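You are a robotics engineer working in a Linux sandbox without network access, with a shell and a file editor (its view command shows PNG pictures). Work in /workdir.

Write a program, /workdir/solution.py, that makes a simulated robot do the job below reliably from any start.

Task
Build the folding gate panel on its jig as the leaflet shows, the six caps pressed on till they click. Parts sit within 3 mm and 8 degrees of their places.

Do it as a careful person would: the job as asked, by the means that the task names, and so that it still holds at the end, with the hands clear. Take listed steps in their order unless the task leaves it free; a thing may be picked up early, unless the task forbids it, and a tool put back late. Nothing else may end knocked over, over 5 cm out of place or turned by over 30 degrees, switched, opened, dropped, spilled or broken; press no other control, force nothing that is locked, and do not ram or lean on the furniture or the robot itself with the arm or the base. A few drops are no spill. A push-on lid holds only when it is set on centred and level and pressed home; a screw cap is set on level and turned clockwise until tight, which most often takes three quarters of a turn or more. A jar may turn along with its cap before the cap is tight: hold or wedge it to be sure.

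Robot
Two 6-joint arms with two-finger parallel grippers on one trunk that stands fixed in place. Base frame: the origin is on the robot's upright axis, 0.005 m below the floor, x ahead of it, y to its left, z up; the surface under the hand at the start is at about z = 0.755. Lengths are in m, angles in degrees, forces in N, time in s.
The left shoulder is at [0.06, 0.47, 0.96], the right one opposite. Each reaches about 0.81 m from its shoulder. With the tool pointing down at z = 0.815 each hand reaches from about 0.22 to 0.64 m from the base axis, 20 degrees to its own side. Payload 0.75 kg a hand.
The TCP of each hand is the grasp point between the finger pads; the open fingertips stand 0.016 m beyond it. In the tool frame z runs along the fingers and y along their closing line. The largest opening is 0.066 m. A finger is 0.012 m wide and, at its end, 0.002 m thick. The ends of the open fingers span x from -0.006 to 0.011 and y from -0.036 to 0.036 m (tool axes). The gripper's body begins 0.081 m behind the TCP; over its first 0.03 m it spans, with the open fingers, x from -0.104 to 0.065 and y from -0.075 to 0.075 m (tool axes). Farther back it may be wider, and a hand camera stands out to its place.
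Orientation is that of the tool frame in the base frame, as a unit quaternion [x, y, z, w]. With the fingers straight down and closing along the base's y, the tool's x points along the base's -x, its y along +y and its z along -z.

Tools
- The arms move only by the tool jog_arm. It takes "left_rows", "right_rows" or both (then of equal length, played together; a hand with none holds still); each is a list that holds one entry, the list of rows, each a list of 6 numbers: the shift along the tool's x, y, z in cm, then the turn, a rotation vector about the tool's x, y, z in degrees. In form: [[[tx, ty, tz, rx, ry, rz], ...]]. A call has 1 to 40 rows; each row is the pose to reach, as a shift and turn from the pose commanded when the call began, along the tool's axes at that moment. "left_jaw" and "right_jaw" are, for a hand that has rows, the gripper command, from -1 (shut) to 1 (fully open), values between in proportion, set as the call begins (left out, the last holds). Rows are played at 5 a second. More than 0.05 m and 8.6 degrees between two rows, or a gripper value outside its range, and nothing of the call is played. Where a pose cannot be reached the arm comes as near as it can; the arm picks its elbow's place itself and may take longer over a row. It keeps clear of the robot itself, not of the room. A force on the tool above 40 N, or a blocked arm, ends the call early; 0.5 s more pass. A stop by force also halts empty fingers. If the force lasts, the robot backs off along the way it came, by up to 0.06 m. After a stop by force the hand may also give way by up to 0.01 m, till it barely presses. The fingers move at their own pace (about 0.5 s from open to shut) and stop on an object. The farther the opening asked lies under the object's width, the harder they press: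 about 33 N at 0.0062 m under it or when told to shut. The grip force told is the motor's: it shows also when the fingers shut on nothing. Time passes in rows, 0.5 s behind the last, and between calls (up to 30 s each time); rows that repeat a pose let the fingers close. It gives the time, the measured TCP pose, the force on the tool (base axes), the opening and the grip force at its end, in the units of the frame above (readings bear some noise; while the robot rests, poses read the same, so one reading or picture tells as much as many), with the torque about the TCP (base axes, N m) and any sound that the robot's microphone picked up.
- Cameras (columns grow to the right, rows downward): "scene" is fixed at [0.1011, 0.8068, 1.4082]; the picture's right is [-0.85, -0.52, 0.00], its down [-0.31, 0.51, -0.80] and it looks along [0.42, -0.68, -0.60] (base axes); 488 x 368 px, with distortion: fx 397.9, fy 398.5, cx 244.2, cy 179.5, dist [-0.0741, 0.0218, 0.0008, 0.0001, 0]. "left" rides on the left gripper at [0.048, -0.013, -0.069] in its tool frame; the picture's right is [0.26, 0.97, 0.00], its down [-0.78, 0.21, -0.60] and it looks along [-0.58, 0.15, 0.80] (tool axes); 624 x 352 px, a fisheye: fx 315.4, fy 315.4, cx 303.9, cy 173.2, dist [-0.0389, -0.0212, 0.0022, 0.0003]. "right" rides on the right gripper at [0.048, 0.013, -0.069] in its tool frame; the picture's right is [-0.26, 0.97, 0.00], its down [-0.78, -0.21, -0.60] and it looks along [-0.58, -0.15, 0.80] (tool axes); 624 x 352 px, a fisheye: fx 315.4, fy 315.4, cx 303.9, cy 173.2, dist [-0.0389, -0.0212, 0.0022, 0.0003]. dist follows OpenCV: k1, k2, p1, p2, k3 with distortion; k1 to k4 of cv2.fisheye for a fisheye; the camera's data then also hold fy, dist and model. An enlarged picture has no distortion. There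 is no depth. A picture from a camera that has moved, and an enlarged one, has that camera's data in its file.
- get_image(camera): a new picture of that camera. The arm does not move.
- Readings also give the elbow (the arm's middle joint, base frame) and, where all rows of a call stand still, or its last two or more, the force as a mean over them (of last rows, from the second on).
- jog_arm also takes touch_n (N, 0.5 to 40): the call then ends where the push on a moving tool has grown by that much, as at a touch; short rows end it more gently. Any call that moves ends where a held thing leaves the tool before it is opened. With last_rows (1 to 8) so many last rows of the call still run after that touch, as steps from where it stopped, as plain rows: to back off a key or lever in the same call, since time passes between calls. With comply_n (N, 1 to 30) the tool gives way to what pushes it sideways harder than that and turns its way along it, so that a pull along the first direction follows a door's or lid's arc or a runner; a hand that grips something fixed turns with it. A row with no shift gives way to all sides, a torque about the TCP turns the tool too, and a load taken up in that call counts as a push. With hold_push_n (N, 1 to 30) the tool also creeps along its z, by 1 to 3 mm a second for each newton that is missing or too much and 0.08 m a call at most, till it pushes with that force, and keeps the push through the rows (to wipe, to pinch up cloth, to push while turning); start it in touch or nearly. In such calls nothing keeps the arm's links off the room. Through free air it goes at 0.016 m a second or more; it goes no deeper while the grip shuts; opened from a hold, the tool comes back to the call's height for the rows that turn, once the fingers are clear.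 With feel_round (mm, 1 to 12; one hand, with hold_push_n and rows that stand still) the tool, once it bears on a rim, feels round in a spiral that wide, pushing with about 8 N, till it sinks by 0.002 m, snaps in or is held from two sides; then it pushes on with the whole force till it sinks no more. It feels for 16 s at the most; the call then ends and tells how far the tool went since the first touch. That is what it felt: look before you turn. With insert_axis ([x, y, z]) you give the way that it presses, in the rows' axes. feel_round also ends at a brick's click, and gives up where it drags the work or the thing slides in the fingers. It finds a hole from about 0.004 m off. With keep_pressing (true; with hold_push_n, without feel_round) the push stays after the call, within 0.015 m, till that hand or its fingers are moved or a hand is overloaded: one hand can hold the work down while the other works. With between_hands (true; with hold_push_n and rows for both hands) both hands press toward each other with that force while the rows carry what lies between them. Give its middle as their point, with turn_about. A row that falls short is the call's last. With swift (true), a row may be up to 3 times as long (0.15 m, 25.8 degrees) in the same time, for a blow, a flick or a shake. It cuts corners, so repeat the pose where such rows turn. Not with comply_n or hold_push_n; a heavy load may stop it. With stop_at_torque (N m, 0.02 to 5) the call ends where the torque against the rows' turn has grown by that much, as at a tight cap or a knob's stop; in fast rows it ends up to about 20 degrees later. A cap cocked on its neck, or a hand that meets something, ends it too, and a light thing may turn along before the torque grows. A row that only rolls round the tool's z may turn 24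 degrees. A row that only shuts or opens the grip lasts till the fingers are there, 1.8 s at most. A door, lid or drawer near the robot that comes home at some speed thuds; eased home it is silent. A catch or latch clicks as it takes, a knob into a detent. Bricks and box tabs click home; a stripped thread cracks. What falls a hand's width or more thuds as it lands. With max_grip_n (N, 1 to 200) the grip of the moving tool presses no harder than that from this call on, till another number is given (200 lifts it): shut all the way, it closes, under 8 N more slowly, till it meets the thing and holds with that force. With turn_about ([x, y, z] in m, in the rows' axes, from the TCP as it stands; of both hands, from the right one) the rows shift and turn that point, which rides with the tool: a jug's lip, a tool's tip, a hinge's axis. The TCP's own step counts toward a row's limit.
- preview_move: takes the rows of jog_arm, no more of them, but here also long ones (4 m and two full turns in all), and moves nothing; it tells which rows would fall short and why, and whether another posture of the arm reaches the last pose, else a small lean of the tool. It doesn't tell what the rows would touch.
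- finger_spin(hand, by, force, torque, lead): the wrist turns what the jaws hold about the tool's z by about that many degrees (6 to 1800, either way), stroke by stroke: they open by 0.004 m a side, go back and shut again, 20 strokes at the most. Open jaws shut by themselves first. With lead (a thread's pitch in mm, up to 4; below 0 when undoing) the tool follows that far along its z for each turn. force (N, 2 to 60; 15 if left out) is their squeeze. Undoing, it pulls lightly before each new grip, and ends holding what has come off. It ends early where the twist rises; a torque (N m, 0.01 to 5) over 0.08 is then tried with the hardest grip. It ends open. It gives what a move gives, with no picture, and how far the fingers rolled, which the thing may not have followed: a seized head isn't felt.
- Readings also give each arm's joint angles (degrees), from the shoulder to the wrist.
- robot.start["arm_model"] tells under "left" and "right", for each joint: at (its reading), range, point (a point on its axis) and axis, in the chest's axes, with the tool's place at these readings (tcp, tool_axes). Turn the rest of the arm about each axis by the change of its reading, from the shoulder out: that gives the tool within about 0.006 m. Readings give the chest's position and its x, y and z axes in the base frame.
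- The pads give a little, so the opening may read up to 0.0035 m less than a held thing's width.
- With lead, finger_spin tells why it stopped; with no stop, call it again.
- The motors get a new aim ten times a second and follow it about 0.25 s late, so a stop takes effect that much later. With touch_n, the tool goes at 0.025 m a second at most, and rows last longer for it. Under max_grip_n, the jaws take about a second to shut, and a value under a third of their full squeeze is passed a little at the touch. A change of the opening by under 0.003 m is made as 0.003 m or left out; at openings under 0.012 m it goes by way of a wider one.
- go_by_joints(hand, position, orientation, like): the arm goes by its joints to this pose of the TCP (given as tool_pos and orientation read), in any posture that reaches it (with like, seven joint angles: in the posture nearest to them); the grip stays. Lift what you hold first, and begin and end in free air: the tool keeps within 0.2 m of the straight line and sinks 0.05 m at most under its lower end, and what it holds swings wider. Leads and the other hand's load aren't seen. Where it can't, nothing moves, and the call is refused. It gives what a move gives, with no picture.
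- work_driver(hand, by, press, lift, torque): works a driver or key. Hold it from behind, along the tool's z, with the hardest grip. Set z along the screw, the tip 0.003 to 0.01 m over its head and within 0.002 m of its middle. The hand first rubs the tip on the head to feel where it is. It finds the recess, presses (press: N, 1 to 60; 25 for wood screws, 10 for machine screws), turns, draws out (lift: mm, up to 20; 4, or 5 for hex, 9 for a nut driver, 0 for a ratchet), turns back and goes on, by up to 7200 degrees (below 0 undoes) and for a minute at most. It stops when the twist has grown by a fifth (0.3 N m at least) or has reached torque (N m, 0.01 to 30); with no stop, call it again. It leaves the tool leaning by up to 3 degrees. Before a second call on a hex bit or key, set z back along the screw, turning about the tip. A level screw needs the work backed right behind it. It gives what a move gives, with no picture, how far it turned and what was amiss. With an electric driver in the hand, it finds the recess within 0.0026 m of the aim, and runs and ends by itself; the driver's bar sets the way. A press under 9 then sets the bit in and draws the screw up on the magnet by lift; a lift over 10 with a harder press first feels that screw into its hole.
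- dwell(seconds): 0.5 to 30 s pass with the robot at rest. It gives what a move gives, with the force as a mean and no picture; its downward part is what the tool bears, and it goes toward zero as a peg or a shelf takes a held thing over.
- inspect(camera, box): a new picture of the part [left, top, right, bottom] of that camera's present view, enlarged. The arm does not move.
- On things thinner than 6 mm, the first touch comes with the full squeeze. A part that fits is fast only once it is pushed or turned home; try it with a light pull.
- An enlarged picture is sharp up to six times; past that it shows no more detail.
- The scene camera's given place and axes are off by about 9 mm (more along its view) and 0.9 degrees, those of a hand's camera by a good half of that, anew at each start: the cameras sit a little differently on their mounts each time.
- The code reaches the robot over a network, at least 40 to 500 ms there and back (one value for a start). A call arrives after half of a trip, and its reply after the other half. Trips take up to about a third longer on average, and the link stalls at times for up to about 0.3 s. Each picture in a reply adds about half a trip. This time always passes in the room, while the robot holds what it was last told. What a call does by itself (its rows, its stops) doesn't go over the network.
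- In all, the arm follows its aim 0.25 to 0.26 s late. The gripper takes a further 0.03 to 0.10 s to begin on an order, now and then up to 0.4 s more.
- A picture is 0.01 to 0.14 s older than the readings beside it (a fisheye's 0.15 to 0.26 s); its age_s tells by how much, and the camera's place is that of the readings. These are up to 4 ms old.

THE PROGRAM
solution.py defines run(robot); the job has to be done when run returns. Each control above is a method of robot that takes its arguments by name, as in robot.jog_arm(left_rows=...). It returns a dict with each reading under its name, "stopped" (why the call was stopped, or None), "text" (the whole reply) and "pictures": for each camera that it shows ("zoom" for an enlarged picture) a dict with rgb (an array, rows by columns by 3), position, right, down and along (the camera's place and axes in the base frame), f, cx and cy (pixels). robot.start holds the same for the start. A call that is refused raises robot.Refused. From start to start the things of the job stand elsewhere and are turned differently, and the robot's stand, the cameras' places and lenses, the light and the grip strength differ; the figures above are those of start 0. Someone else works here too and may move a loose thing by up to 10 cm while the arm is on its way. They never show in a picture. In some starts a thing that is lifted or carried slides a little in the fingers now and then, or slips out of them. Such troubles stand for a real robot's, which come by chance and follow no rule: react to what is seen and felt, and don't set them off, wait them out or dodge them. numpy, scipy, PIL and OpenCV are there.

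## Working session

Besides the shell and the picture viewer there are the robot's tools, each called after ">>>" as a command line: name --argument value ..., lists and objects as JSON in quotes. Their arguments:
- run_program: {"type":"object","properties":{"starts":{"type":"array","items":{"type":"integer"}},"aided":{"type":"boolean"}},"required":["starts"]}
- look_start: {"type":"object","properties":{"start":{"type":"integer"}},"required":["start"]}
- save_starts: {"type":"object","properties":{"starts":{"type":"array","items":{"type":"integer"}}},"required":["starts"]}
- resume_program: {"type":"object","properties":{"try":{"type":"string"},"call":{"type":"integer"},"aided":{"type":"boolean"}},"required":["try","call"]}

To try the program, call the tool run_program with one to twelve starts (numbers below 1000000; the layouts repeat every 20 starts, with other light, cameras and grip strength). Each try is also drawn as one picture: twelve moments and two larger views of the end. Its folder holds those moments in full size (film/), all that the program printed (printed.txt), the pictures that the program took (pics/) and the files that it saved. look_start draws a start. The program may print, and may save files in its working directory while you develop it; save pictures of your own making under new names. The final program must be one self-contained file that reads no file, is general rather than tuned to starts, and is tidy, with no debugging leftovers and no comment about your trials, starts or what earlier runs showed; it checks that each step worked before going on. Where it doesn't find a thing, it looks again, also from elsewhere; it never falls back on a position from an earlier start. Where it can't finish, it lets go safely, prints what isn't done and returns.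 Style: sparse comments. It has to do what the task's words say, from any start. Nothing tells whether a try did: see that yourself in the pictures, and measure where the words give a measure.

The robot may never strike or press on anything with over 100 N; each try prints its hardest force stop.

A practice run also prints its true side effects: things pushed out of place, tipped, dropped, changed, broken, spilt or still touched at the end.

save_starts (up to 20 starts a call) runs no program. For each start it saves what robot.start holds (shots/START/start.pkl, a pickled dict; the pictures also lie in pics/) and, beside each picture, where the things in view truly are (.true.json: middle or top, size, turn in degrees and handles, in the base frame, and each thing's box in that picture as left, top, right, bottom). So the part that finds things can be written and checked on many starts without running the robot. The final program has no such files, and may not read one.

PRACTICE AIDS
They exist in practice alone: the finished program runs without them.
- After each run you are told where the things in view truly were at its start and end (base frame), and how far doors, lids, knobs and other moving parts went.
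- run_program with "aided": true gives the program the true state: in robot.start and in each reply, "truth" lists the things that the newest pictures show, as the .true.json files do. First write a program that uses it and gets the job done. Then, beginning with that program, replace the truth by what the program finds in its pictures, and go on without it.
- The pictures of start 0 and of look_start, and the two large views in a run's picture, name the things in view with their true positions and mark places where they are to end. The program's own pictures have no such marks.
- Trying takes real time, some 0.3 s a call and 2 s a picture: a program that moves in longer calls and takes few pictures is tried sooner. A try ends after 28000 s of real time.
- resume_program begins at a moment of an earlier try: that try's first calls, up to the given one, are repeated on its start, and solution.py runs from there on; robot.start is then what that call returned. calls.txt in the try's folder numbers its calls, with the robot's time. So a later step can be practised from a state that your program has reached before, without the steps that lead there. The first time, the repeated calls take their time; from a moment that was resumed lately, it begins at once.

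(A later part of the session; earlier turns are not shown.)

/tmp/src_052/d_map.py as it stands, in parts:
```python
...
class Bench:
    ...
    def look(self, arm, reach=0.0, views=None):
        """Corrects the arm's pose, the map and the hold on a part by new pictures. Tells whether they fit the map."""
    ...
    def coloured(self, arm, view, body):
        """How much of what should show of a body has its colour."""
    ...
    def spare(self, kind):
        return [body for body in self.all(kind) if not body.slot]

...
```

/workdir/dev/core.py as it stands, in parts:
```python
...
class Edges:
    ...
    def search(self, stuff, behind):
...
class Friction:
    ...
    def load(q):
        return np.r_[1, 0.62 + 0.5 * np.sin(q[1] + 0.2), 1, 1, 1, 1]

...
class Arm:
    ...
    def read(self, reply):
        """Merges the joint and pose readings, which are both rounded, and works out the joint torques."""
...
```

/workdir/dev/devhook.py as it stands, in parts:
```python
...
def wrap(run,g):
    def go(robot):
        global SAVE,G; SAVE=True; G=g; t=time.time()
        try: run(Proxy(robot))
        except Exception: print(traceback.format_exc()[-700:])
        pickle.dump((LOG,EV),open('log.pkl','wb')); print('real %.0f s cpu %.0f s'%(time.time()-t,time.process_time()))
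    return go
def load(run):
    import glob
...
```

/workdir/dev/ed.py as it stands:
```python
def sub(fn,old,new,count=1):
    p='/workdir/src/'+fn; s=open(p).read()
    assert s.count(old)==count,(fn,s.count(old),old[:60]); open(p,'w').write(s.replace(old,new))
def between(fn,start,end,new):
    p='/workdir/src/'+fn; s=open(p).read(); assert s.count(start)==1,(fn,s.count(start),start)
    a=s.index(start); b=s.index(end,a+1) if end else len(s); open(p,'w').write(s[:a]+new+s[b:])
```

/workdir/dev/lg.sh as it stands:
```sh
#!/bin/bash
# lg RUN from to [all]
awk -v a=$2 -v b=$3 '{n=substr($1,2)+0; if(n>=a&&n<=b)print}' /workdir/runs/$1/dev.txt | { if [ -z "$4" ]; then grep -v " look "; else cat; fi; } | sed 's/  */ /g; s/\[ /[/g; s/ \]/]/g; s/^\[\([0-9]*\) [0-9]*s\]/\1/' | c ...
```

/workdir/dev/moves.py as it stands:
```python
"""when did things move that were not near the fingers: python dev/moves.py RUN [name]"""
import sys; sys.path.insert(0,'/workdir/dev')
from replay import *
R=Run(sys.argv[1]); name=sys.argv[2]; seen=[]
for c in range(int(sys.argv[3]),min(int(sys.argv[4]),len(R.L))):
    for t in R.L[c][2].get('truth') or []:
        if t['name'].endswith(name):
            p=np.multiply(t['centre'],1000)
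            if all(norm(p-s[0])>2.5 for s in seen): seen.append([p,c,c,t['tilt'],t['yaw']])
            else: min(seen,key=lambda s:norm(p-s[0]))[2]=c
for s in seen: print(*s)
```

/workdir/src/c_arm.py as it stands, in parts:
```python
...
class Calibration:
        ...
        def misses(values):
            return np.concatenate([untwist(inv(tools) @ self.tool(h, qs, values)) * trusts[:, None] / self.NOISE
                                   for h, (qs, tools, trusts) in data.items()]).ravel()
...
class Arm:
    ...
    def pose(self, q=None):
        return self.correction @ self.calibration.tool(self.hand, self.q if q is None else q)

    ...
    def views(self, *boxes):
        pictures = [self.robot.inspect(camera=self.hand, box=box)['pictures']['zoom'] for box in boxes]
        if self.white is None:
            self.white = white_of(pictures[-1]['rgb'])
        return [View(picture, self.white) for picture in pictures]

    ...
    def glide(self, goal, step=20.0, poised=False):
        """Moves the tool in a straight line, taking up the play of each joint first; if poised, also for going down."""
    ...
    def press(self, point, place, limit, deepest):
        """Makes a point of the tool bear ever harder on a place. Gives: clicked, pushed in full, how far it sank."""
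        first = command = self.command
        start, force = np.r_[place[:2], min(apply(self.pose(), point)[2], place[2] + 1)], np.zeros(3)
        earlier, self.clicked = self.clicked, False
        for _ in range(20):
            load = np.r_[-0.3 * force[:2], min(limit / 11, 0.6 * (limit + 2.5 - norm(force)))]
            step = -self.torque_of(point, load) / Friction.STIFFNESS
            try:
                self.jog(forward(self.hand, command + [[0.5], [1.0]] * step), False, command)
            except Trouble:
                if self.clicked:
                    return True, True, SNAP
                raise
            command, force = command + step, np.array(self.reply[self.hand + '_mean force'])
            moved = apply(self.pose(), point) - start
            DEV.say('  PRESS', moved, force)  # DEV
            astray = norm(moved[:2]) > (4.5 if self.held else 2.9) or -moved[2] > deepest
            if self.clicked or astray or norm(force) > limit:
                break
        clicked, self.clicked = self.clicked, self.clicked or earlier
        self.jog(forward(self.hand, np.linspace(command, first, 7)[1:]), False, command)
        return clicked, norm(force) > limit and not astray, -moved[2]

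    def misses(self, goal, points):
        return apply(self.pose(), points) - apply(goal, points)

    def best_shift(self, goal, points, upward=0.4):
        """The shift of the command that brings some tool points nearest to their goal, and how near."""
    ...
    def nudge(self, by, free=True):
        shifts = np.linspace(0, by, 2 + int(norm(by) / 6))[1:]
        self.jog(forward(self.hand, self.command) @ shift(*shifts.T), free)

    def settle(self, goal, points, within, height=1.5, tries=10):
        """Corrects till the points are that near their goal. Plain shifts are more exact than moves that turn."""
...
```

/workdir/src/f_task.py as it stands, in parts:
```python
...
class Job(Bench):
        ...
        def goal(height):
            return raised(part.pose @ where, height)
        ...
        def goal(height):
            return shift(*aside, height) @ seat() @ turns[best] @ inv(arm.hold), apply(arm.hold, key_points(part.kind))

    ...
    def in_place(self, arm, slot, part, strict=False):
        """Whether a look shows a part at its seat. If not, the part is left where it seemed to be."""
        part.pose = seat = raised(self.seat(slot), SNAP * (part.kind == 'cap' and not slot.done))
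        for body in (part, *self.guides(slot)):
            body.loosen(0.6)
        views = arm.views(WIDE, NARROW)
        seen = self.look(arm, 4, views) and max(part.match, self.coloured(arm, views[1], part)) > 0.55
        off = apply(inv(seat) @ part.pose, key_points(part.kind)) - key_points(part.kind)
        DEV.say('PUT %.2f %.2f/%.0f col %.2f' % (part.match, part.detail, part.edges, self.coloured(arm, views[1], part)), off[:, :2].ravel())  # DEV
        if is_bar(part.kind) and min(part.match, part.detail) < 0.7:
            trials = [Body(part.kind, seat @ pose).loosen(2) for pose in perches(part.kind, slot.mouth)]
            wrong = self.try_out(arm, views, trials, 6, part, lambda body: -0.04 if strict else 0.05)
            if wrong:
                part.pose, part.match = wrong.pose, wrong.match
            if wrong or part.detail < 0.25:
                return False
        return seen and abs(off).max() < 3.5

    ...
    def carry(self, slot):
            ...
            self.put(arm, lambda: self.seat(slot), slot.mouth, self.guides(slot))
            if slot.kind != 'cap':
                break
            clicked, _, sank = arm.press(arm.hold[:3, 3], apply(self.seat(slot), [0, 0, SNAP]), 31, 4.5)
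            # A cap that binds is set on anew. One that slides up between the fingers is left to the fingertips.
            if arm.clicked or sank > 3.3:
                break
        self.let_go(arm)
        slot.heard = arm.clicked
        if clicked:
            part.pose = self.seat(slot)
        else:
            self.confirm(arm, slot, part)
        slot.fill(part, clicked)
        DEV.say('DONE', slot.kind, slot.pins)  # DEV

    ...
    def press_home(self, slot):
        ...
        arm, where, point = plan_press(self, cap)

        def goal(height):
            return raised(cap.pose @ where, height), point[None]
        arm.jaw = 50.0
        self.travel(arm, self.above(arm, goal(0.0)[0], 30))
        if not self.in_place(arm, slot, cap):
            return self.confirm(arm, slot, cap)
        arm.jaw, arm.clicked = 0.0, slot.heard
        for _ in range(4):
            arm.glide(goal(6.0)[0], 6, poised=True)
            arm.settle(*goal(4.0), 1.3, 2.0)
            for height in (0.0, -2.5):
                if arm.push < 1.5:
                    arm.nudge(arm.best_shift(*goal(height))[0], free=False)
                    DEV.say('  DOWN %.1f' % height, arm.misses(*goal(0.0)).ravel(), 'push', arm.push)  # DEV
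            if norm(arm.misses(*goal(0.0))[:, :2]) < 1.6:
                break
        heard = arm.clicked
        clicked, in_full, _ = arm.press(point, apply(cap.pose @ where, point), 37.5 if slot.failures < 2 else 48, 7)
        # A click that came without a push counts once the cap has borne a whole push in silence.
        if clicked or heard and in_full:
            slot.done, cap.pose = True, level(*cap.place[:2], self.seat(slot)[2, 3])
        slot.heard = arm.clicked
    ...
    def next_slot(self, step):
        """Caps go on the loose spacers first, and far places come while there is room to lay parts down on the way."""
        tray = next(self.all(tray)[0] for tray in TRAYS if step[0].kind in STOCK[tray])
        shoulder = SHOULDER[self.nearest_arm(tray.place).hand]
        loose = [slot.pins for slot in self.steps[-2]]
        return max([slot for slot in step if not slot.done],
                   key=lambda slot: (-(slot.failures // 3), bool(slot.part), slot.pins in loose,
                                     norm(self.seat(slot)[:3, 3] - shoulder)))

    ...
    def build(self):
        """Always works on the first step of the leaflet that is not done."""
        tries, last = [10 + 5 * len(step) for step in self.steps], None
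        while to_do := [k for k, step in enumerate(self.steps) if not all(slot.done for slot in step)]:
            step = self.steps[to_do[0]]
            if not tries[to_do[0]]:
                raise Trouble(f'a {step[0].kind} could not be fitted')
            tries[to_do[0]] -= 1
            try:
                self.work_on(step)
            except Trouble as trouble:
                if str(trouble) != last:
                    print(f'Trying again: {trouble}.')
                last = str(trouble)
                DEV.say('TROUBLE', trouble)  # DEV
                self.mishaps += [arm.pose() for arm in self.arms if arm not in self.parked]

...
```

```bash
cd /workdir && bash dev/lg.sh 053_start70006 795 858; echo; bash dev/lg.sh 053_start70019 547 572; python dev/moves.py 053_start70019 cap 540 572; grep -n "inspect" runs/053_start70019/calls.txt | awk -F: '$1>550 && $1<566'
```

```text
796 load 0.84 0.79/98 w 14.7 [-0.03 -0.12 -0.01 -0.13 0.01 0.]
796 SEEN [-0.08 -0.04 -5.23]
797 DOWN 1.0 [0.33 0.16 1.73] push 0.61
798 DOWN 1.0 [1.25 0.96 1.65] push 1.08
799 PRESS [0.55 0.7 0.06] [-5.19 -2.85 7.28]
800 PRESS [0.62 0.36 -0.76] [-3.56 -2.75 12.7]
801 PRESS [-0.04 -0.36 -3.39] [-7.27 -4.18 16.63]
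802 PRESS [-0.03 -0.48 -3.55] [7.45 4.02 21.35]
803 PRESS [-0.12 -0.64 -3.65] [2.87 2.06 24.43]
804 PRESS [-0.1 -0.77 -4.16] [10.96 6.68 29.44]
810 PUT 0.74 0.59/118 col 0.91 [0.71 1.04]
810 DONE cap ((-1, -1),)
810 PLAN press right tilt 45 cost 1.4
813 PUT 0.75 0.72/115 col 0.89 [1.27 0.1]
816 DOWN 0.0 [0.21 0.88 2.25] push 1.28
817 DOWN -2.5 [2.01 2.44 2.17] push 2.62
821 DOWN 0.0 [0.48 -0.38 2.24] push 1.36
822 DOWN -2.5 [0.96 1.27 2.13] push 2.39
823 PRESS [1.5 3.23 0.62] [3.1 0.66 10.04]
825 TROUBLE the cap did not click
825 PLAN press right tilt 50 cost 3.1
828 PUT 0.69 0.56/118 col 0.86 [1.88 -0.88]
831 DOWN 0.0 [0.56 0.51 2.39] push -0.04
832 DOWN -2.5 [1.01 1.01 1.84] push 2.99
833 PRESS [2.84 1.42 0.44] [-6.69 -2.83 11.16]
835 TROUBLE the cap did not click
835 PLAN shift jig 0.78 [2.51 19.35 -0.03] by [0. 104. 14.5]
845 DRAG [14.26 -4.05 2.7] 29.9
846 DRAG [13.73 -4.82 3.37] 29.9
847 DRAG [13.82 -4.89 3.54] 30.0
858 PLAN cap right tilt 27 off 3 cost 9.15 rest [-62.5 100. 14.5 0.]

547 PUT 0.80 0.62/71 col 0.95 [-0.4 0.61]
547 DONE spacer ((1, 1),)
547 PLAN cap right tilt 35 off 4 cost 6.34 
551 PUT 0.67 0.34/49 col 0.93 [0.3 -0.27]
556 retry 0.00 0.02 0.0 0.02 0 [0. 0. 0.]
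556 part 0.00 0.02/96 w 50.4 [0. 0. 0. 0. 0. 0.]
556 TROUBLE the cap is not where it should be
560 PUT 0.58 0.42/99 col 0.02 [0.16 1.45]
560 PLAN press left tilt 20 cost 0.6
563 PUT 0.73 0.67/120 col 0.01 [-1.5 -1.01]
566 DOWN 0.0 [0.32 -0.24 0.64] push 0.17
567 DOWN -2.5 [0.03 0.07 -2.6] push -0.13
568 PRESS [-2.08 0.26 -4.26] [1.17 -1.29 4.91]
569 PRESS [-3.52 1.41 -7.98] [-0.18 -0.59 5.36]
571 TROUBLE the cap did not click
571 PLAN shift slat tray 0.99 [17.4 31.47 0.01] by [-30. -60. 10.5]
[ 518. -370.  758.] 540 571 0 -85.0
[ 323. -323.  747.] 540 571 0 24.0
[ 445. -368.  758.] 540 571 0 5.0
[ 487. -364.  758.] 540 571 0 5.0
551:551 948.1 s inspect
555:555 963.7 s inspect
556:556 963.9 s inspect
559:559 972.9 s inspect
560:560 973.3 s inspect
562:562 978.7 s inspect
563:563 978.9 s inspect
```

```bash
cd /workdir && sed -n '/def coloured/,/^    def [a-z_]*(self.*:$/p' src/d_map.py; cat dev/show.py
```

```text
    def coloured(self, arm, view, body):
        """How much of what should show of a body has its colour."""
        camera, solid = arm.pose() @ arm.mount, body.solids[0]
        grid = np.array(list(itertools.product(np.linspace(-0.8, 0.8, 11), np.linspace(-0.8, 0.8, 21), [1])))
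        pixels = view.pixels(apply(inv(camera) @ body.pose, grid * solid.points.max(0)))
        _, stuff, owner = cast(self.bodies + [self.hand(arm)], camera, view.rays(pixels))
        shown = view.shows(pixels) & (owner == self.bodies.index(body)) & (stuff == solid.stuff)
        return likeness(view.colours(pixels[None]), [solid.stuff])[0, shown].sum() / max(shown.sum(), 20)

    def discover(self, arm, views):
import sys,cv2,glob,numpy as np
run=sys.argv[1];sc=float(sys.argv[2]);ims=[]
for a in sys.argv[3:]:
    n,_,k=a.partition(':');im=cv2.imread('/workdir/runs/%s/fit/%04d.jpg'%(run,int(n)))
    P=[im[:,i:i+624] for i in range(0,im.shape[1],624)]
    for p in([P[int(k)]] if k else P):
        p=cv2.resize(p,None,fx=sc,fy=sc,interpolation=cv2.INTER_AREA);cv2.putText(p,a,(3,16),0,.55,(0,255,255),1,cv2.LINE_AA);ims.append(p)
c=min(len(ims),max(1,int(1600/ims[0].shape[1])))
if len(ims)==4 and c==3:c=2
while len(ims)%c: ims.append(ims[0]*0)
cv2.imwrite('/tmp/l.png',np.vstack([np.hstack(ims[i:i+c]) for i in range(0,len(ims),c)]))
```

```bash
cd /workdir && cat > /tmp/ps.py <<'E'
import glob,re,pickle,numpy as np
from scipy.spatial.transform import Rotation
np.set_printoptions(precision=1,suppress=True,linewidth=200)
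num=lambda s:[float(x) for x in re.findall(r'-?\d+\.?\d*',s)]
rows=[]
for f in sorted(glob.glob('runs/0[45]*/dev.txt')):
    n=int(f[5:8])
    if n<44 or 'PLAN press' not in open(f).read(): continue
    try: L,E=pickle.load(open(f[:-7]+'log.pkl','rb'))
    except Exception as e: continue
    seq=[];tip=None;miss=None;snap=False
    for l in open(f).read().split('\n'):
        if 'PLAN' in l: tip=l.split('PLAN')[1] if 'PLAN press' in l else (tip if seq else None)
        if 'DOWN' in l: miss=num(l.split('[')[2])[:3]; call=int(l[1:].split()[0])
        if 'snap' in l: snap=True
        if 'PRESS' in l: seq.append(num(l.split('PRESS')[1])); cur=tip
        elif seq and 'heard' not in l and ' look ' not in l:
            s=np.array(seq); p=np.r_[[miss],s[:,:3]+(miss if n<53 else 0)]
            if cur and call<len(L):
                R=Rotation.from_quat(L[call][2][cur.split()[1]+'_orientation']).as_matrix(); x=R[:2,0]/np.linalg.norm(R[:2,0]); y=R[:2,1]
                rows.append((int(cur.split()[3]),f[5:20],'SNAP' if snap else '----',p[:,:2]@x,p[:,:2]@y))
            seq=[];snap=False
lo=[r for r in rows if r[0]<30]
print('low tilt',len(lo),'ahead first %.1f max'%np.mean([r[3][0] for r in lo]),np.percentile([r[3].max() for r in lo],[10,50,90,100]),'min',np.percentile([r[3].min() for r in lo],[0,10,50]),'across',np.percentile([abs(r[4]).max() for r in lo],[50,90,100]))
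for r in sorted(rows,key=lambda r:r[0]):
    if r[0]>=30: print(*r)
E
python /tmp/ps.py; cat > /tmp/col.py <<'E'
import glob,re,numpy as np
for kind in('cap','spacer'):
    v=[]
    for f in sorted(glob.glob('runs/04[4-9]*/dev.txt')+glob.glob('runs/05*/dev.txt')):
        L=[l for l in open(f).read().split('\n') if ' look ' not in l]
        for a,b in zip(L,L[1:]):
            if 'PUT' in a and 'DONE '+kind in b:
                m=re.search(r'PUT (\S+) (\S+)/\S+ col (\S+)',a); v.append([float(x) for x in m.groups()])
    v=np.array(v); print(kind,len(v),np.percentile(v,[0,1,5,50],axis=0).T.round(2).tolist()); print(v[np.argsort(v[:,2])[:12]].tolist())
E
python /tmp/col.py
```

```text
low tilt 33 ahead first 0.7 max [0.2 0.8 2.  3.6] min [-1.9 -1.1 -0.1] across [1.  1.8 2.3]
35 053_start70006/ SNAP [1.2 2.2 1.8 1.7] [-0.3 -0.5 -0.4 -0.2]
40 044_start30010/ SNAP [0.8 1.3 1.  0.8] [-0.1  0.1  0.   0.1]
40 044_start30010/ SNAP [0.8 0.8 0.9 0.8 0.7] [-0.6 -0.4 -0.3  0.3  0.3]
40 044_start30012/ SNAP [2.1 1.8 0.9 0.6 0.8 0.6] [1.  0.7 1.  1.3 1.3 1.2]
40 044_start30012/ ---- [-0.2 -0.3 -0.5 -0.4 -0.6 -0.6 -0.8 -0.8 -1.1] [0.5 1.3 1.1 0.5 0.2 0.3 0.4 0.4 0.5]
40 047_start30013/ SNAP [0.6 0.6 0.8 0.4] [0.5 0.4 0.3 0.4]
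40 047_start30013/ SNAP [0.6 0.6 0.7 1.3] [-0.4 -0.4 -0.5 -0.2]
45 047_start50000/ SNAP [0.9 2.5 1.8 1.2] [-0.3  0.1  1.2  0.1]
45 047_start50000/ SNAP [0.3 0.7 0.5 0.4] [ 0.   0.2  0.4 -0.1]
45 051_start700120 ---- [2.2 2.5 1.5] [-0.8  2.7  6.9]
45 052_start50012/ ---- [  1.8   1.1   0.1  -0.4   0.1 -16.3] [ -1.   -1.6  -3.2  -3.2  -3.2 -12.7]
45 052_start70008/ SNAP [1.  1.6 1.2 0.9] [-0.4 -1.2 -2.2 -1.4]
45 052_start70008/ SNAP [1.3 0.7 0.7 0.6 0.7] [1.3 1.2 1.3 1.4 1.6]
45 053_start70006/ ---- [1.6 3.4] [-0.1 -0.9]
50 053_start70006/ ---- [1.3 2.3] [0.6 2.2]
cap 28 [[0.49, 0.53, 0.62, 0.88], [0.31, 0.32, 0.38, 0.81], [0.75, 0.76, 0.78, 0.88]]
[[0.63, 0.45, 0.75], [0.72, 0.64, 0.78], [0.67, 0.35, 0.79], [0.89, 0.85, 0.79], [0.99, 0.97, 0.8], [0.98, 0.97, 0.81], [0.81, 0.7, 0.81], [0.84, 0.73, 0.81], [0.88, 0.81, 0.84], [0.62, 0.58, 0.86], [0.49, 0.31, 0.86], [0.87, 0.75, 0.87]]
spacer 295 [[0.51, 0.57, 0.63, 0.76], [0.06, 0.27, 0.39, 0.64], [0.88, 0.9, 0.91, 0.95]]
[[0.74, 0.64, 0.88], [0.75, 0.6, 0.89], [0.75, 0.53, 0.89], [0.8, 0.7, 0.9], [0.69, 0.41, 0.9], [0.74, 0.7, 0.9], [0.79, 0.55, 0.9], [0.6, 0.29, 0.9], [0.68, 0.57, 0.91], [0.81, 0.79, 0.91], [0.76, 0.75, 0.91], [0.77, 0.71, 0.91]]
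```

```bash
cd /workdir && python - <<'E'
import glob,re
for f in sorted(glob.glob('runs/04[1-9]*/dev.txt')+glob.glob('runs/05*/dev.txt')):
    L=[l for l in open(f).read().split('\n') if ' look ' not in l]
    for a,b in zip(L,L[1:]):
        m=re.search(r'PUT (\S+) (\S+)/(\S+) col (\S+)',a)
        if m:
            ma,de,ed,co=map(float,m.groups())
            if ma>.55 and co<.6 and ed<160: print(f[5:21],' '.join(a.split())[:60],'|',' '.join(b.split())[:60])
E
```

```text
044_start30003/d [447 923s] PUT 0.60 0.46/10 col 0.23 [-0.15 -0.02] | [451 936s] part 0.96 0.76/328 w 50.3 [ 0.88 -0.62 0. 0. 0. -
044_start30010/d [368 659s] PUT 0.60 0.46/10 col 0.00 [-0.11 0.09] | [372 672s] jig 0.57 0.34 -> 0.83 0.74 [ 1.7 -0.36 0.13]
044_start30012/d [362 735s] PUT 0.73 0.46/11 col 0.00 [-0.25 -0.05] | [366 749s] retry 0.91 0.64 0.93 0.72 8 [-0.01 0. 0. ]
044_start30013/d [645 1205s] PUT 0.56 0.37/9 col 0.00 [-0.28 0.07] | [649 1219s] retry 0.93 0.62 0.95 0.68 1 [-0.01 -0.01 0.25]
046_start40019/d [513 1061s] PUT 0.56 0.53/9 col 0.00 [0.05 0.18] | [517 1076s] retry 0.68 0.16 0.95 0.81 8 [-9.18 -0.99 10. ]
047_start50010/d [755 1417s] PUT 0.75 0.40/4 col 0.00 [ 0.18 -0.13] | [755 1417s] PLAN plain slat right tilt 45 off 27 cost 6.72
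047_start50010/d [796 1473s] PUT 0.57 0.24/7 col 0.00 [ 0.21 -0.13] | [796 1473s] PLAN plain slat right tilt 45 off 27 cost 6.74
053_start70019/d [560 973s] PUT 0.58 0.42/99 col 0.02 [0.16 1.45] | [560 973s] PLAN press left tilt 20 cost 0.6
053_start70019/d [563 979s] PUT 0.73 0.67/120 col 0.01 [-1.5 -1.01] | [566 985s] DOWN 0.0 [ 0.32 -0.24 0.64] push 0.17
```

```bash
cd /workdir && python - <<'E'
import sys; sys.path.insert(0,'dev')
from ed import *
sub('c_arm.py','''            astray = norm(moved[:2]) > (4.5 if self.held else 2.9) or -moved[2] > deepest
''','''            astray = abs(moved @ self.pose()[:3, 1]) > 2.5 or norm(moved[:2]) > 4.5 or -moved[2] > deepest
''')
between('f_task.py','''        arm.jaw, arm.clicked = 0.0, slot.heard
''','''        heard = arm.clicked
''','''        arm.jaw, arm.clicked = 0.0, slot.heard
        arm.glide(goal(6.0)[0], 6, poised=True)
        arm.settle(*goal(4.0), 1.3, 2.0)
        for height in (0.0, -2.5):
            if arm.push < 1.5:
                arm.nudge(arm.best_shift(*goal(height))[0], free=False)
                DEV.say('  DOWN %.1f' % height, arm.misses(*goal(0.0)).ravel(), 'push', arm.push)  # DEV
''')
sub('f_task.py','''        seen = self.look(arm, 4, views) and max(part.match, self.coloured(arm, views[1], part)) > 0.55
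''','''        seen = self.look(arm, 4, views) and (self.coloured(arm, views[1], part) > 0.55
                                             or part.kind != 'cap' and part.match > 0.55)
''')
sub('f_task.py','''        return max([slot for slot in step if not slot.done],
''','''        return max([slot for slot in step if not slot.done and (slot.part or self.spare(slot.kind))],
''')
sub('f_task.py','''        except Trouble:
            slot.failures += 1
            raise
''','''        except Exception:
            slot.failures += 1
            raise
''')
sub('f_task.py','''            except Trouble as trouble:
                if str(trouble) != last:
''','''            except Exception as trouble:
                if not isinstance(trouble, Trouble): import traceback; traceback.print_exc(file=__import__('sys').stdout)  # DEV
                if str(trouble) != last:
''')
sub('f_task.py','''            except Trouble as trouble:
                print(f'While withdrawing: {trouble}.')
''','''            except Exception as trouble:
                if not isinstance(trouble, Trouble): import traceback; traceback.print_exc(file=__import__('sys').stdout)  # DEV
                print(f'While withdrawing: {trouble}.')
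''')
E
python dev/build.py dev && python dev/undef.py solution.py; cat src/d_map.py
```

```text
unused [] []


# ---------------------------------------------------------------- the bench

TABLE_Z = 755.0
CLEAR = TABLE_Z + 110
TRAYS = ('post tray', 'slat tray')
STOCK = {'slat tray': ('plain slat', 'riveted slat', 'cap'), 'post tray': ('post', 'spacer')}
SIGHTS = (((0, 0), 0), ((-70, -40), 0.7), ((-30, 60), -0.7), ((110, -90), 0.7), ((110, 90), -0.7),
          ((-130, 140), 0), ((-130, -140), 0))
PARTS = {'post': 3, 'riveted slat': 2, 'plain slat': 2, 'spacer': 4, 'cap': 6}


def motion(jig, other):
    """From one pose of the jig to another, the short way round."""
    return min([other.pose @ spin('z', a) @ inv(jig.pose) for a in (0, np.pi)], key=lambda T: abs(yaw_of(T)))


class Relief:
    """Heights of some bodies on a 1 mm grid."""

    CORNER = np.array([-200.0, -1300.0])

    def __init__(self, bodies, margin=0):
        self.grid = np.full((1300, 2600), TABLE_Z, np.float32)
        clouds = [apply(body.pose, solid.points) for body in bodies for solid in body.solids]
        for cloud in sorted(clouds, key=lambda c: c[:, 2].max()):
            corners = (cloud[:, :2] - self.CORNER)[:, ::-1].round().astype(np.int32)
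            cv2.fillConvexPoly(self.grid, cv2.convexHull(np.ascontiguousarray(corners)), cloud[:, 2].max())
        if margin:
            self.grid = cv2.dilate(self.grid, cv2.getStructuringElement(cv2.MORPH_ELLIPSE, (2 * margin + 1,) * 2))

    def under(self, points):
        cells = np.clip((points[..., :2] - self.CORNER).round(), 0, np.subtract(self.grid.shape, 1)).astype(int)
        return self.grid[cells[..., 0], cells[..., 1]]


class Bench:
    """The map of the things on the table, and the two arms that look at them."""

    def __init__(self, robot):
        calibration = Calibration()
        self.arms = [Arm(robot, hand, calibration) for hand in SIDE]
        self.bodies, self.jig = [], None
        self.parked, self.leads, self.surveyed = set(), [], False
        self.daring, self.misfits, self.mishaps = 0.0, 0, []

    def all(self, *kinds):
        return [body for body in self.bodies if body.kind in kinds or family(body.kind) in kinds]

    def nearest_arm(self, place):
        return min(self.arms, key=lambda arm: norm(SHOULDER[arm.hand][:2] - place[:2]))

    def park(self, arm):
        if arm not in self.parked:
            self.rise(arm)
            rest = backward(arm.hand, tool_pose(320, 440 * SIDE[arm.hand], 1080, 0, 10 * DEG))
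            arm.swing(self.route(arm, np.r_[rest[:5], arm.q[5]]))
            self.parked.add(arm)

    def rise(self, arm, lift=None, step=20.0):
        """Lifts the tool straight up, by default clear of all parts, and draws it in where the arm is too short."""
        tool = arm.pose()
        lift = CLEAR - tool[2, 3] if lift is None else lift
        inward = (SHOULDER[arm.hand] - tool[:3, 3])[:2]
        if lift > 15:
            goals = shift(*(np.arange(0, 80, 4)[:, None] * inward / norm(inward)).T, lift) @ tool
            arm.glide(goals[np.minimum(arm.room(goals), -3 * DEG).argmax()], step)

    def travel(self, arm, tool):
        """Takes one arm to a pose above the table, with the other out of its way."""
        for other in self.arms:
            if other is not arm:
                self.park(other)
        self.parked.discard(arm)
        q = arm.joints(tool)
        if joint_room(arm.hand, q) < -4 * DEG:
            raise Trouble(f'the {arm.hand} arm cannot reach there')
        self.rise(arm, min(CLEAR, tool[2, 3]) - arm.pose()[2, 3])
        arm.swing(self.route(arm, q))

    def route(self, arm, goal):
        """Stops for a move by the joints, drawn in and up as far as the hand and its load need to pass clear."""
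        points = np.r_[np.concatenate(PALM), [[0, 0, 16]]]
        if arm.held:
            points = np.r_[points, apply(arm.hold, arm.held.solids[0].points)]
        routes = []
        for share, tucked in itertools.product(np.linspace(0, 1, 7), np.array([[-5, 0], [-25, 10]]) * DEG):
            stops = np.array([arm.q, arm.q, goal, goal])
            stops[1:3, 1:3] += share * (tucked - stops[1:3, 1:3])
            swept = apply(arm.pose(np.r_[np.linspace(stops[1], stops[2], 25), stops[::3]]), points)
            lowest, beyond = swept[..., 2].min(1), intrusion(self, swept, 15) if self.jig else np.zeros(27)
            dip = min(lowest[-2:].min() - 3, TABLE_Z + 90) - lowest.min()
            routes.append((max(0, 3 * dip, beyond.max() - beyond[-2:].max() - 3), stops[1:] if share else [goal]))
        return min(routes, key=lambda route: route[0])[1]

    def hover(self, arm, place, height, turn=0.0):
        """Puts the camera where it looks down on a place, which it sees best just ahead of the fingers."""
        outward = place[:2] - SHOULDER[arm.hand][:2]
        bearing = np.arctan2(outward[1], outward[0])
        aside, back = [g.ravel() for g in np.meshgrid(np.arange(-90, 91, 10) * DEG, np.arange(0.25 * height, 500, 20))]
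        heading = bearing + aside
        tools = tool_pose(place[0] - back * np.cos(heading), place[1] - back * np.sin(heading),
                          TABLE_Z + height - 85, heading, 35 * DEG)
        q = arm.joints(tools)
        cost = (back / 50 + abs(aside - turn) + 0.3 * abs(q - arm.q).max(1) + 100 * (joint_room(arm.hand, q) < 0)
                + (intrusion(self, tools[:, None, :3, 3], 60) if self.jig else 0))
        self.travel(arm, tools[np.nanargmin(cost)])

    def hand(self, arm, traced=False):
        hand = Body('hand', arm.pose(), hand_solids(arm.opening, traced))
        hand.rides = not traced
        return hand

    def look(self, arm, reach=0.0, views=None):
        """Corrects the arm's pose, the map and the hold on a part by new pictures. Tells whether they fit the map."""
        views = views or arm.views(WIDE, NARROW)
        sought = {body: body.doubt for body in self.bodies if body.doubt.size}
        camera, doubt = arm.pose() @ arm.mount, arm.camera_doubt()
        good = (self.register(arm, views, camera, doubt, sought, reach)
                or self.register(arm, views, camera, 3 * doubt, sought, 3 * reach))
        if self.jig.edges > 80 and self.jig.detail < 0.42:
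            found = self.refind_jig(arm, views, camera, doubt)
            if found is not None:
                good = self.register(arm, views, found, 0.3 * doubt, sought, reach)
        for body in self.bodies:
            body.loosen(0)
        self.misfits = 0 if good and not any(board.astray for board in self.all('jig', 'tray')) else self.misfits + 1
        return good

    def look_over(self, arm, views):
        """A look that allows for the trays to have been pushed."""
        trays = [tray.loosen(4) for tray in self.all('tray')]
        good = self.look(arm, 8, views)
        for tray in trays:
            if good and tray.edges > 80 and tray.match < 0.8:
                trials = [Body(tray.kind, tray.pose @ shift(*aside)).loosen(5) for aside in turned([(18, 0)])[::4]]
                best = self.try_out(arm, views, trials, 15, tray)
                if best and best.edges > 80:
                    tray.pose, tray.match = best.pose, best.match
        return good

    def register(self, arm, views, camera, doubt, sought, reach):
        """One try at fitting the map to the pictures. Only the bodies sought keep their new poses."""
        if arm.held:
            arm.held.pose = camera @ inv(arm.mount) @ arm.hold
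        height = max(camera[2, 3] - TABLE_Z, 100)
        reach = max(reach, 3, 1.5 * norm([doubt[0] + height * doubt[4], doubt[1] - height * doubt[3]]))
        before = [body.pose for body in self.bodies]
        for body in self.bodies:
            body.doubt = sought.get(body, body.loosen(0 if body is self.jig else 0.15 if body.slot else 0.7).doubt)
        hand = self.hand(arm)
        hand.pose = camera @ inv(arm.mount)
        found = fit(self.bodies + [hand], camera, doubt, views, reach)
        fixed = [body for body in self.bodies if not body.rides]
        edges, matched = sum(b.edges for b in fixed), sum(b.edges * b.match for b in fixed)
        good = matched > max(20, 0.45 * edges - 50)
        if good:
            arm.found_at(found, min(1.0, matched / 200))
        if arm.held and arm.held.match > 0.6:
            arm.hold = arm.mount @ inv(found) @ arm.held.pose
        for body, pose in zip(self.bodies, before):
            if not (good and body in sought and body.match > 0.35):
                body.pose = pose
        if arm.held:
            arm.held.pose = arm.pose() @ arm.hold
        DEV.looked(arm, self, 'look', arm.hand[0], 'reach %.0f match %.0f/%.0f jig %.2f %.2f' % (reach, matched, edges, self.jig.match, self.jig.detail), 'cam', untwist(inv(camera) @ found) / [1, 1, 1, DEG, DEG, DEG])  # DEV
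        return good

    def refind_jig(self, arm, views, camera, doubt):
        """Seeks the jig by itself, since it may have been pushed. Gives the camera's pose if that fits better."""
        trials = []
        for x, y in ((0, 0), (-12, 0), (12, 0), (0, -12), (0, 12)):
            jig = Body('jig', self.jig.pose @ shift(x, y)).loosen(5)
            hand = self.hand(arm)
            hand.pose = camera @ inv(arm.mount)
            cover = [Body(b.kind, hand.pose @ arm.hold if b.rides else b.pose) for b in self.all(*PARTS)]
            trials.append((jig, fit([jig, hand] + cover, camera, doubt, views, 12, traced=1)))
        jig, found = max(trials, key=lambda trial: trial[0].quality)
        DEV.say('  jig %.2f %.2f -> %.2f %.2f' % (self.jig.match, self.jig.detail, jig.match, jig.detail), untwist(inv(self.jig.pose) @ jig.pose)[[0, 1, 5]] / [1, 1, DEG])  # DEV
        if jig.quality < max(0.55, self.jig.quality + 0.15):
            return None
        self.move_jig(motion(self.jig, jig))
        return found

    def move_jig(self, moved):
        for body in self.bodies:
            if body is self.jig or body.slot:
                body.pose = moved @ body.pose

    def find_fingers(self, arm, view):
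        """Corrects the camera's mount by where the open fingers show. Tells whether they do."""
        view, trials = copy.copy(view), []
        # Dark wood differs from the fingers by little but its colour.
        view.image = view.image + 3 * np.maximum(view.image[..., :1] - view.image[..., 2:], 0)
        for z, (x, y, _) in itertools.product((0, -9, 9), [(0, 0, 0), *turned([(10, 0)])[::3]]):
            hand = self.hand(arm, traced=True)
            camera = fit([hand], hand.pose @ arm.mount @ shift(x, y, z), np.diag([4] * 3 + [0.004] * 3), [view], 12)
            trials.append((hand.match, inv(hand.pose) @ camera))
        match, mount = max(trials, key=lambda trial: trial[0])
        DEV.say('fingers', match, untwist(inv(arm.mount) @ mount)[:3], arm.white)  # DEV
        if match > 0.75:
            arm.mount = mount
        return match > 0.75

    def get_bearings(self, arm, last_seen):
        """Finds the jig in the camera of an arm whose pose is only roughly known."""
        arm.set_jaw(66.0)
        side = SIDE[arm.hand]
        places = [last_seen.place] * 3 if last_seen else [[470, 60 * side], [470, 480 * side], [600, 330 * side]]
        for place, turn in zip(places, (0.6 * side, 0.0, -0.6 * side)):
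            self.hover(arm, np.array(place, float), 400, turn)
            views = arm.views(WIDE, NARROW, MEDIUM)
            if not self.find_fingers(arm, views[1]):
                continue
            camera = arm.pose() @ arm.mount
            trials = []
            for pose in spot('jig', views[0], camera, [self.hand(arm)], TABLE_Z, camera[:2, 3], 550, 4):
                jig = Body('jig', pose).loosen(30)
                found = fit([jig, self.hand(arm)], camera, arm.camera_doubt(), views[1:], 45)
                trials.append((jig.match * (jig.edges > 150), jig, found))
            DEV.say('jig', [(round(j.match, 2), round(j.edges)) for _, j, _ in trials])  # DEV
            match, jig, found = max(trials, key=lambda t: t[0], default=(0, None, None))
            if match > 0.6:
                if not self.jig:
                    self.jig = jig.loosen(0)
                    self.bodies.append(jig)
                arm.found_at(motion(jig, self.jig) @ found, 0.5)
                self.look(arm, views=views[1:])
                self.discover_trays(arm, views[::2])
                return True
        return False

    def ready(self, arm):
        if arm.seen_at is None and not self.get_bearings(arm, self.jig):
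            raise Trouble(f'the {arm.hand} camera does not find the jig')

    def try_out(self, arm, views, trials, reach, instead=None, handicap=lambda body: 0.05):
        """The one of some trial bodies that can be fitted to the pictures best, if it beats the body it stands for."""
        for body in trials:
            near = [b for b in self.bodies if b is not instead
                    and norm(b.place - body.place) < b.solids[0].radius + body.solids[0].radius + 60]
            fit([body, self.hand(arm)] + near, arm.pose() @ arm.mount, np.zeros((6, 0)), views,
                np.clip(3 * abs(body.doubt).max(), 1.5, reach), traced=1)
        body = max(trials, key=lambda b: b.quality - handicap(b) - 3 / (b.edges + 10))
        DEV.event('try', kind=body.kind, pose=body.pose, all=[(round(b.match, 2), round(b.detail, 2), round(b.edges)) for b in trials])  # DEV
        if instead: DEV.say('  retry %.2f %.2f' % (instead.match, instead.detail), body.match, body.detail, trials.index(body), body.middle - instead.middle)  # DEV
        if body.match > 0.55 and body.edges > 25 and not (instead and body.quality < instead.quality + handicap(body)):
            return body.loosen(0)
        return None

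    def follow(self, arm, part, doubt):
        """Corrects a part's pose by a look; where it fits badly, tries how else it may lie. Tells if it was seen."""
        def unfix(body, scale, upward=0.0):
            if part.rides:
                return body.slacken(arm.pose(), scale * doubt, 0.015 * arm.by_the_pin)
            return body.loosen(scale * doubt, upward * is_bar(part.kind))

        def handicap(body):
            way = untwist(inv(part.pose) @ body.pose)
            far = 0.03 * norm(body.middle - part.middle) + 0.15 * norm(way[3:])
            return 0.08 + min(far, 0.15) if part.rides else 0.05 if is_bar(part.kind) else 0.05 + 0.03 * body.toppled
        views, before = arm.views(WIDE, NARROW), arm.pose() @ arm.hold if part.rides else part.pose
        unfix(part, 1)
        DEV_hold = arm.hold  # DEV
        good = self.look(arm, 2.5 * doubt, views)
        if min(part.match, part.detail) < (0.59 if is_bar(part.kind) and part.rides else 0.75):
            trials = [unfix(Body(part.kind, before), 0.3), unfix(Body(part.kind, before), 3, 5)]
            trials += [unfix(Body(part.kind, pose), 2 / doubt) for pose in self.other_poses(arm, part)]
            best = self.try_out(arm, views, trials, 12, part, handicap)
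            if best:
                part.pose, part.match, part.detail = best.pose, best.match, best.detail
                if part.rides:
                    arm.hold = inv(arm.pose()) @ best.pose
        self.sort_slats(arm, views[1])
        if part.kind == 'cap' and part.match > 0.5 and abs(part.pose[2, 2]) > 0.9 and not part.rides:
            self.sort_cap(arm, views[1], part)
        DEV.say('  %s %.2f %.2f/%d w %.1f' % ('load' if part.rides else 'part', part.match, part.detail, part.edges, arm.opening), untwist(inv(DEV_hold) @ arm.hold if part.rides else inv(before) @ part.pose) / [1, 1, 1, DEG, DEG, DEG])  # DEV
        # The long sides of a bar fit wherever it lies along them, so its ends have to count too.
        return (good or part.rides) and part.match > 0.5 and part.quality > 0.35 * is_bar(part.kind)

    def other_poses(self, arm, part):
        poses = list(part.pose @ shift(y=np.array([-7.0, 7, -14, 14, -22, 22]))) if is_bar(part.kind) else []
        if part.rides:
            tips = arm.pose() @ shift(*TIPS[0])
            moves = [shift(-4.0), shift(4.0), shift(z=4.0)]
            if part.kind == 'spacer':
                moves += [spin('y', -25 * DEG), spin('y', 25 * DEG)]
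            if arm.by_the_pin:
                poses, tips, moves = [], shift(*tips[:3, 3]), spin('z', np.arange(-45, 46, 5) * DEG)
            return poses or tips @ moves @ inv(tips) @ part.pose
        relief = Relief([b for b in self.bodies if b is not part], 3)
        ray = part.middle - apply(arm.pose(), arm.mount[:3, 3])
        for floor in {self.floor(part.kind, shift(*aside) @ part.upright, relief) for aside in turned([(9, 0)])}:
            pose = shift(*ray / ray[2] * (floor - part.upright[2, 3])) @ part.upright
            if self.floor(part.kind, pose, relief) == floor:
                poses += ([pose @ inv(part.upright) @ part.pose] if part.kind == 'post' else
                          [pose, *pose @ on_its_side(part.kind)])
        return poses

    def sort_slats(self, arm, view):
        """Tells the slats apart by the colour of the brass rivet."""
        camera = arm.pose() @ arm.mount
        patch = np.dstack([*np.mgrid[-4:4.1:0.5, -12:12.1:0.5], np.full((17, 49), 8)])
        for slat in self.spare('slat'):
            pixels = view.pixels(apply(inv(camera) @ slat.pose, patch))
            middle = pixels[::8, 16:33:8].reshape(-1, 2)
            shown = view.shows(middle) & (cast([self.hand(arm)], camera, view.rays(middle))[2] < 0)
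            if shown.all() and slat.match > 0.6 and not (arm.held or slat.moves):
                tints = tint(view.colours(pixels))
                brassy = np.sort(tints[..., 1] * (tints[..., 0] > 0), axis=None)[-24]
                DEV.event('rivet', value=brassy, pose=slat.pose)  # DEV
                slat.kind = 'riveted slat' if brassy > 0.12 else 'plain slat'
                slat.solids = SHAPES[slat.kind]

    def sort_cap(self, arm, view, cap):
        """Tells by its dark hole if a cap stands on its head."""
        rings = np.reshape(turned([(1.2, 0), (4.8, 0)]), (2, -1, 3)) + cap.middle + [0, 0, CAP_TOP / 2]
        inner, outer = np.median(view.colours(view.pixels(apply(inv(arm.pose() @ arm.mount), rings))).mean(-1), 1) + 2
        if (inner < 0.55 * outer) != cap.toppled:
            cap.pose = cap.pose @ shift(z=CAP_TOP) @ spin('y', np.pi)

    def sort_post(self, arm, view, post):
        """Tells to which side the pins of a fallen post stick out: they cross all that runs along it."""
        def pins_seen(pose):
            points = [[[0, y + along, z] for y in (-PIN_Y, PIN_Y) for along in range(-11, 12)] for z in range(19, 29)]
            pixels = view.pixels(apply(inv(arm.pose() @ arm.mount) @ pose, points))
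            line = view.colours(pixels).mean((0, 2)).reshape(2, -1)
            ridges = np.median([line[:, 7:-7] - line[:, :-14], line[:, 7:-7] - line[:, 14:], 0 * line[:, 14:]], 0)
            return np.sqrt(abs(ridges).max(1)).sum()
        poses = raised(post.upright, -0.8) @ on_its_side('post')
        DEV.say('  pins', *[pins_seen(pose) for pose in poses])  # DEV
        post.pose = max(poses, key=pins_seen)

    def floor(self, kind, pose, relief):
        """The height at which a part comes to rest there."""
        line = SHAPES[kind][0].points.max(0) * [0.3, 0.9, 0] * np.linspace(-1, 1, 41)[:, None]
        return relief.under(apply(pose, line * is_bar(kind))).max()

    def discover_trays(self, arm, views):
        camera, view = arm.pose() @ arm.mount, views[0]
        face = np.dstack([*np.mgrid[-110:110:4, -110:110:4], np.full((55, 55), 20)])
        for pose in spot('post tray', view, camera, [self.hand(arm)], TABLE_Z, camera[:2, 3],
                         1.6 * (camera[2, 3] - TABLE_Z), 4, self.all('jig', 'tray')):
            green = likeness(view.colours(view.pixels(apply(inv(camera) @ pose, face))), [GREEN]).mean()
            kinds = [kind for kind in TRAYS if not self.all(kind)
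                     and (self.all('post') or (green > 0.04) == (kind == 'post tray'))]
            if kinds and all(norm(b.place - pose[:3, 3]) > 190 for b in self.all('jig', 'tray')):
                trials = [Body(kind, pose @ spin('z', a)).loosen(25) for kind in kinds for a in (0, 90 * DEG)]
                tray = self.try_out(arm, views, trials, 25)
                if tray and tray.match > 0.7 and tray.edges > 60 and self.visible(arm, view, tray) > 0.6:
                    self.bodies.append(tray)

    def visible(self, arm, view, body):
        """The share of a body's top that is in the picture and not behind the hand."""
        camera = arm.pose() @ arm.mount
        grid = np.array(list(itertools.product(np.linspace(-1, 1, 7), np.linspace(-1, 1, 7), [1])))
        pixels = view.pixels(apply(inv(camera) @ body.pose, grid * body.solids[0].points.max(0)))
        return np.mean(view.shows(pixels) & (cast([self.hand(arm)], camera, view.rays(pixels))[2] < 0))

    def coloured(self, arm, view, body):
        """How much of what should show of a body has its colour."""
        camera, solid = arm.pose() @ arm.mount, body.solids[0]
        grid = np.array(list(itertools.product(np.linspace(-0.8, 0.8, 11), np.linspace(-0.8, 0.8, 21), [1])))
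        pixels = view.pixels(apply(inv(camera) @ body.pose, grid * solid.points.max(0)))
        _, stuff, owner = cast(self.bodies + [self.hand(arm)], camera, view.rays(pixels))
        shown = view.shows(pixels) & (owner == self.bodies.index(body)) & (stuff == solid.stuff)
        return likeness(view.colours(pixels[None]), [solid.stuff])[0, shown].sum() / max(shown.sum(), 20)

    def discover(self, arm, views):
        """Adds to the map what the pictures show and it still lacks."""
        camera = arm.pose() @ arm.mount
        eye, hand = camera[:3, 3], self.hand(arm)
        height = eye[2] - TABLE_Z
        if len(self.all('tray')) < 2:
            self.discover_trays(arm, views)
        slats = ['plain slat', 'riveted slat']
        searches = [(['post'], 0, TRAY), (slats, 1, 20.5), (['spacer'], 0, 20.0), (['cap'], 1, TRAY)]
        for kinds, tray, z in [(slats, 1, 0.0)] * self.surveyed + searches:
            relief = Relief([b for b in self.bodies if not b.rides], 3)
            if not self.lacking(*kinds) or not self.all(TRAYS[tray]):
                continue
            for pose in spot(kinds[0], views[0], camera, [hand], TABLE_Z + z, eye, 1.25 * height, 10):
                if not self.lacking(*kinds) or self.taken(kinds[0], pose):
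                    continue
                drops = {round(pose[2, 3] - self.floor(kinds[0], pose, relief), 1)}
                if z and self.all(TRAYS[tray])[0].beyond(pose[:3, 3]) < (8 if is_bar(kinds[0]) else -8):
                    drops.add(0)
                if min(board.beyond(pose[:3, 3]) for board in self.all('jig', 'tray')) > 0:
                    drops.add(z)
                ray = pose[:3, 3] + [0, 0, SHAPES[kinds[0]][0].middle[2]] - eye
                poses = [shift(*(-ray / ray[2] * drop)) @ pose @ shift(y=along) for drop in drops
                         for along in (sorted(range(-60, 61, 12), key=abs) if is_bar(kinds[0]) else [0])]
                body = self.try_out(arm, views, [Body(self.lacking(*kinds)[0], p).loosen(7) for p in poses], 7)
                if body and not self.taken(body.kind, body.pose):
                    self.bodies.append(body)
                    if not self.lacking(*kinds) and not self.surveyed:
                        self.orient_tray(arm, views, body.kind)
        self.sort_slats(arm, views[-1])

    def orient_tray(self, arm, views, kind):
        """A tray's outline is much the same every way round, but its bars lie lengthways and off its middle."""
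        bars = self.all(family(kind))
        for tray in self.all(family(kind) + ' tray'):
            row = level(*np.mean([b.place[:2] for b in bars], axis=0), TABLE_Z, yaw_of(bars[0].pose))
            trials = [Body(tray.kind, row @ spin('z', angle) @ shift(31.5)).loosen(8) for angle in (0, np.pi)]
            best = self.try_out(arm, views, trials, 8, tray, lambda body: -1.0)
            if best and norm(best.place - tray.place) < 30:
                tray.pose = best.pose

    def taken(self, kind, pose):
        """Whether a mapped part is already there."""
        for body in self.all(*PARTS):
            size = body.solids[0].points.max(0)[:2] + (7 if is_bar(kind) else 4)
            if ((abs(apply(inv(body.pose), pose[:3, 3])[:2]) < size).all() and not body.rides
                    and (body.slot is None or family(body.kind) == family(kind))):
                return True
        return False

    def lacking(self, *kinds):
        return [kind for kind in kinds or PARTS if len(self.all(kind)) < PARTS[kind]]

    def spare(self, kind):
        return [body for body in self.all(kind) if not body.slot]

    def watch(self, place, turn=0.0, height=200.0):
        """Brings the nearest arm's camera over a place, and gives that arm."""
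        arm = self.nearest_arm(place)
        self.ready(arm)
        self.hover(arm, place, height, turn)
        return arm

    def inspect(self, place, turn=0.0, height=230.0):
        try:
            arm = self.watch(place, turn, height)
        except Trouble as trouble:
            print(f'Looking elsewhere: {trouble}.')
            return
        if arm.jaw < 66:
            arm.set_jaw(66.0)
        views = arm.views(MEDIUM, NARROW)
        if self.look_over(arm, views):
            self.discover(arm, views)

    def start_afresh(self):
        """Maps the table anew, for when the pictures no longer fit the map. What is fitted stays on the jig."""
        jig, bodies = self.jig, self.bodies
        self.bodies, self.jig, self.misfits = [], None, 0
        if not any(self.get_bearings(arm, jig) for arm in self.arms[::-1]):
            self.bodies, self.jig = bodies, jig
            raise Trouble('the jig is not to be seen')
        self.surveyed = False
        for body in bodies:
            if body.slot:
                body.pose = motion(jig, self.jig) @ body.pose
                self.bodies.append(body)

    def survey(self, kind):
        """Looks around till the map holds the jig, the trays and a spare part of that kind."""
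        if not self.jig or self.misfits > 2:
            self.start_afresh()
        for turn, place in itertools.product((0, 0.9), self.leads):
            if self.lacking():
                self.inspect(place, turn)
        self.leads = []
        bearing = np.arctan2(*self.jig.place[1::-1])
        for angle in (-90, 90, 130, -130, -50, 50):
            if len(self.all('tray')) < 2:
                self.inspect(apply(level(*self.jig.place, bearing + angle * DEG), [280, 0, 0]), height=360)
        if len(self.all('tray')) < 2:
            raise Trouble('a tray is not to be seen')
        for tray, kinds in STOCK.items():
            for offset, turn in SIGHTS[:3]:
                if not self.surveyed and (self.lacking(*kinds) or not turn):
                    self.inspect(self.all(tray)[0].place[:2] + offset, turn)
        self.surveyed = True
        boards = sorted(self.all('jig', 'tray'), key=lambda board: kind not in STOCK.get(board.kind, ()))
        for board, (offset, turn) in itertools.product(boards, SIGHTS):
            if not self.spare(kind):
                self.inspect(board.place[:2] + offset, turn)
        if not self.spare(kind):
            raise Trouble(f'no spare {kind} is to be seen')


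def intrusion(bench, points, margin=0.0):
    """How far each set of points reaches behind the jig, where the leaflet stands, or past the trays' ends."""
    seen = spin('z', -np.arctan2(*bench.jig.place[1::-1]))
    ahead, aside, up = np.moveaxis(apply(seen, points), -1, 0)
    back = apply(seen @ bench.jig.pose, bench.jig.solids[0].points)[:, 0].max()
    depth = np.minimum(ahead - back - 25 + margin - 0.2 * (up - TABLE_Z), 330 - abs(aside))
    ends = [-300, 300] + [apply(seen, tray.place)[1] for tray in bench.all('tray')]
    return np.max([0 * up, depth, aside - max(ends) - 270 + margin, min(ends) - 270 - aside + margin], (0, -1))
```

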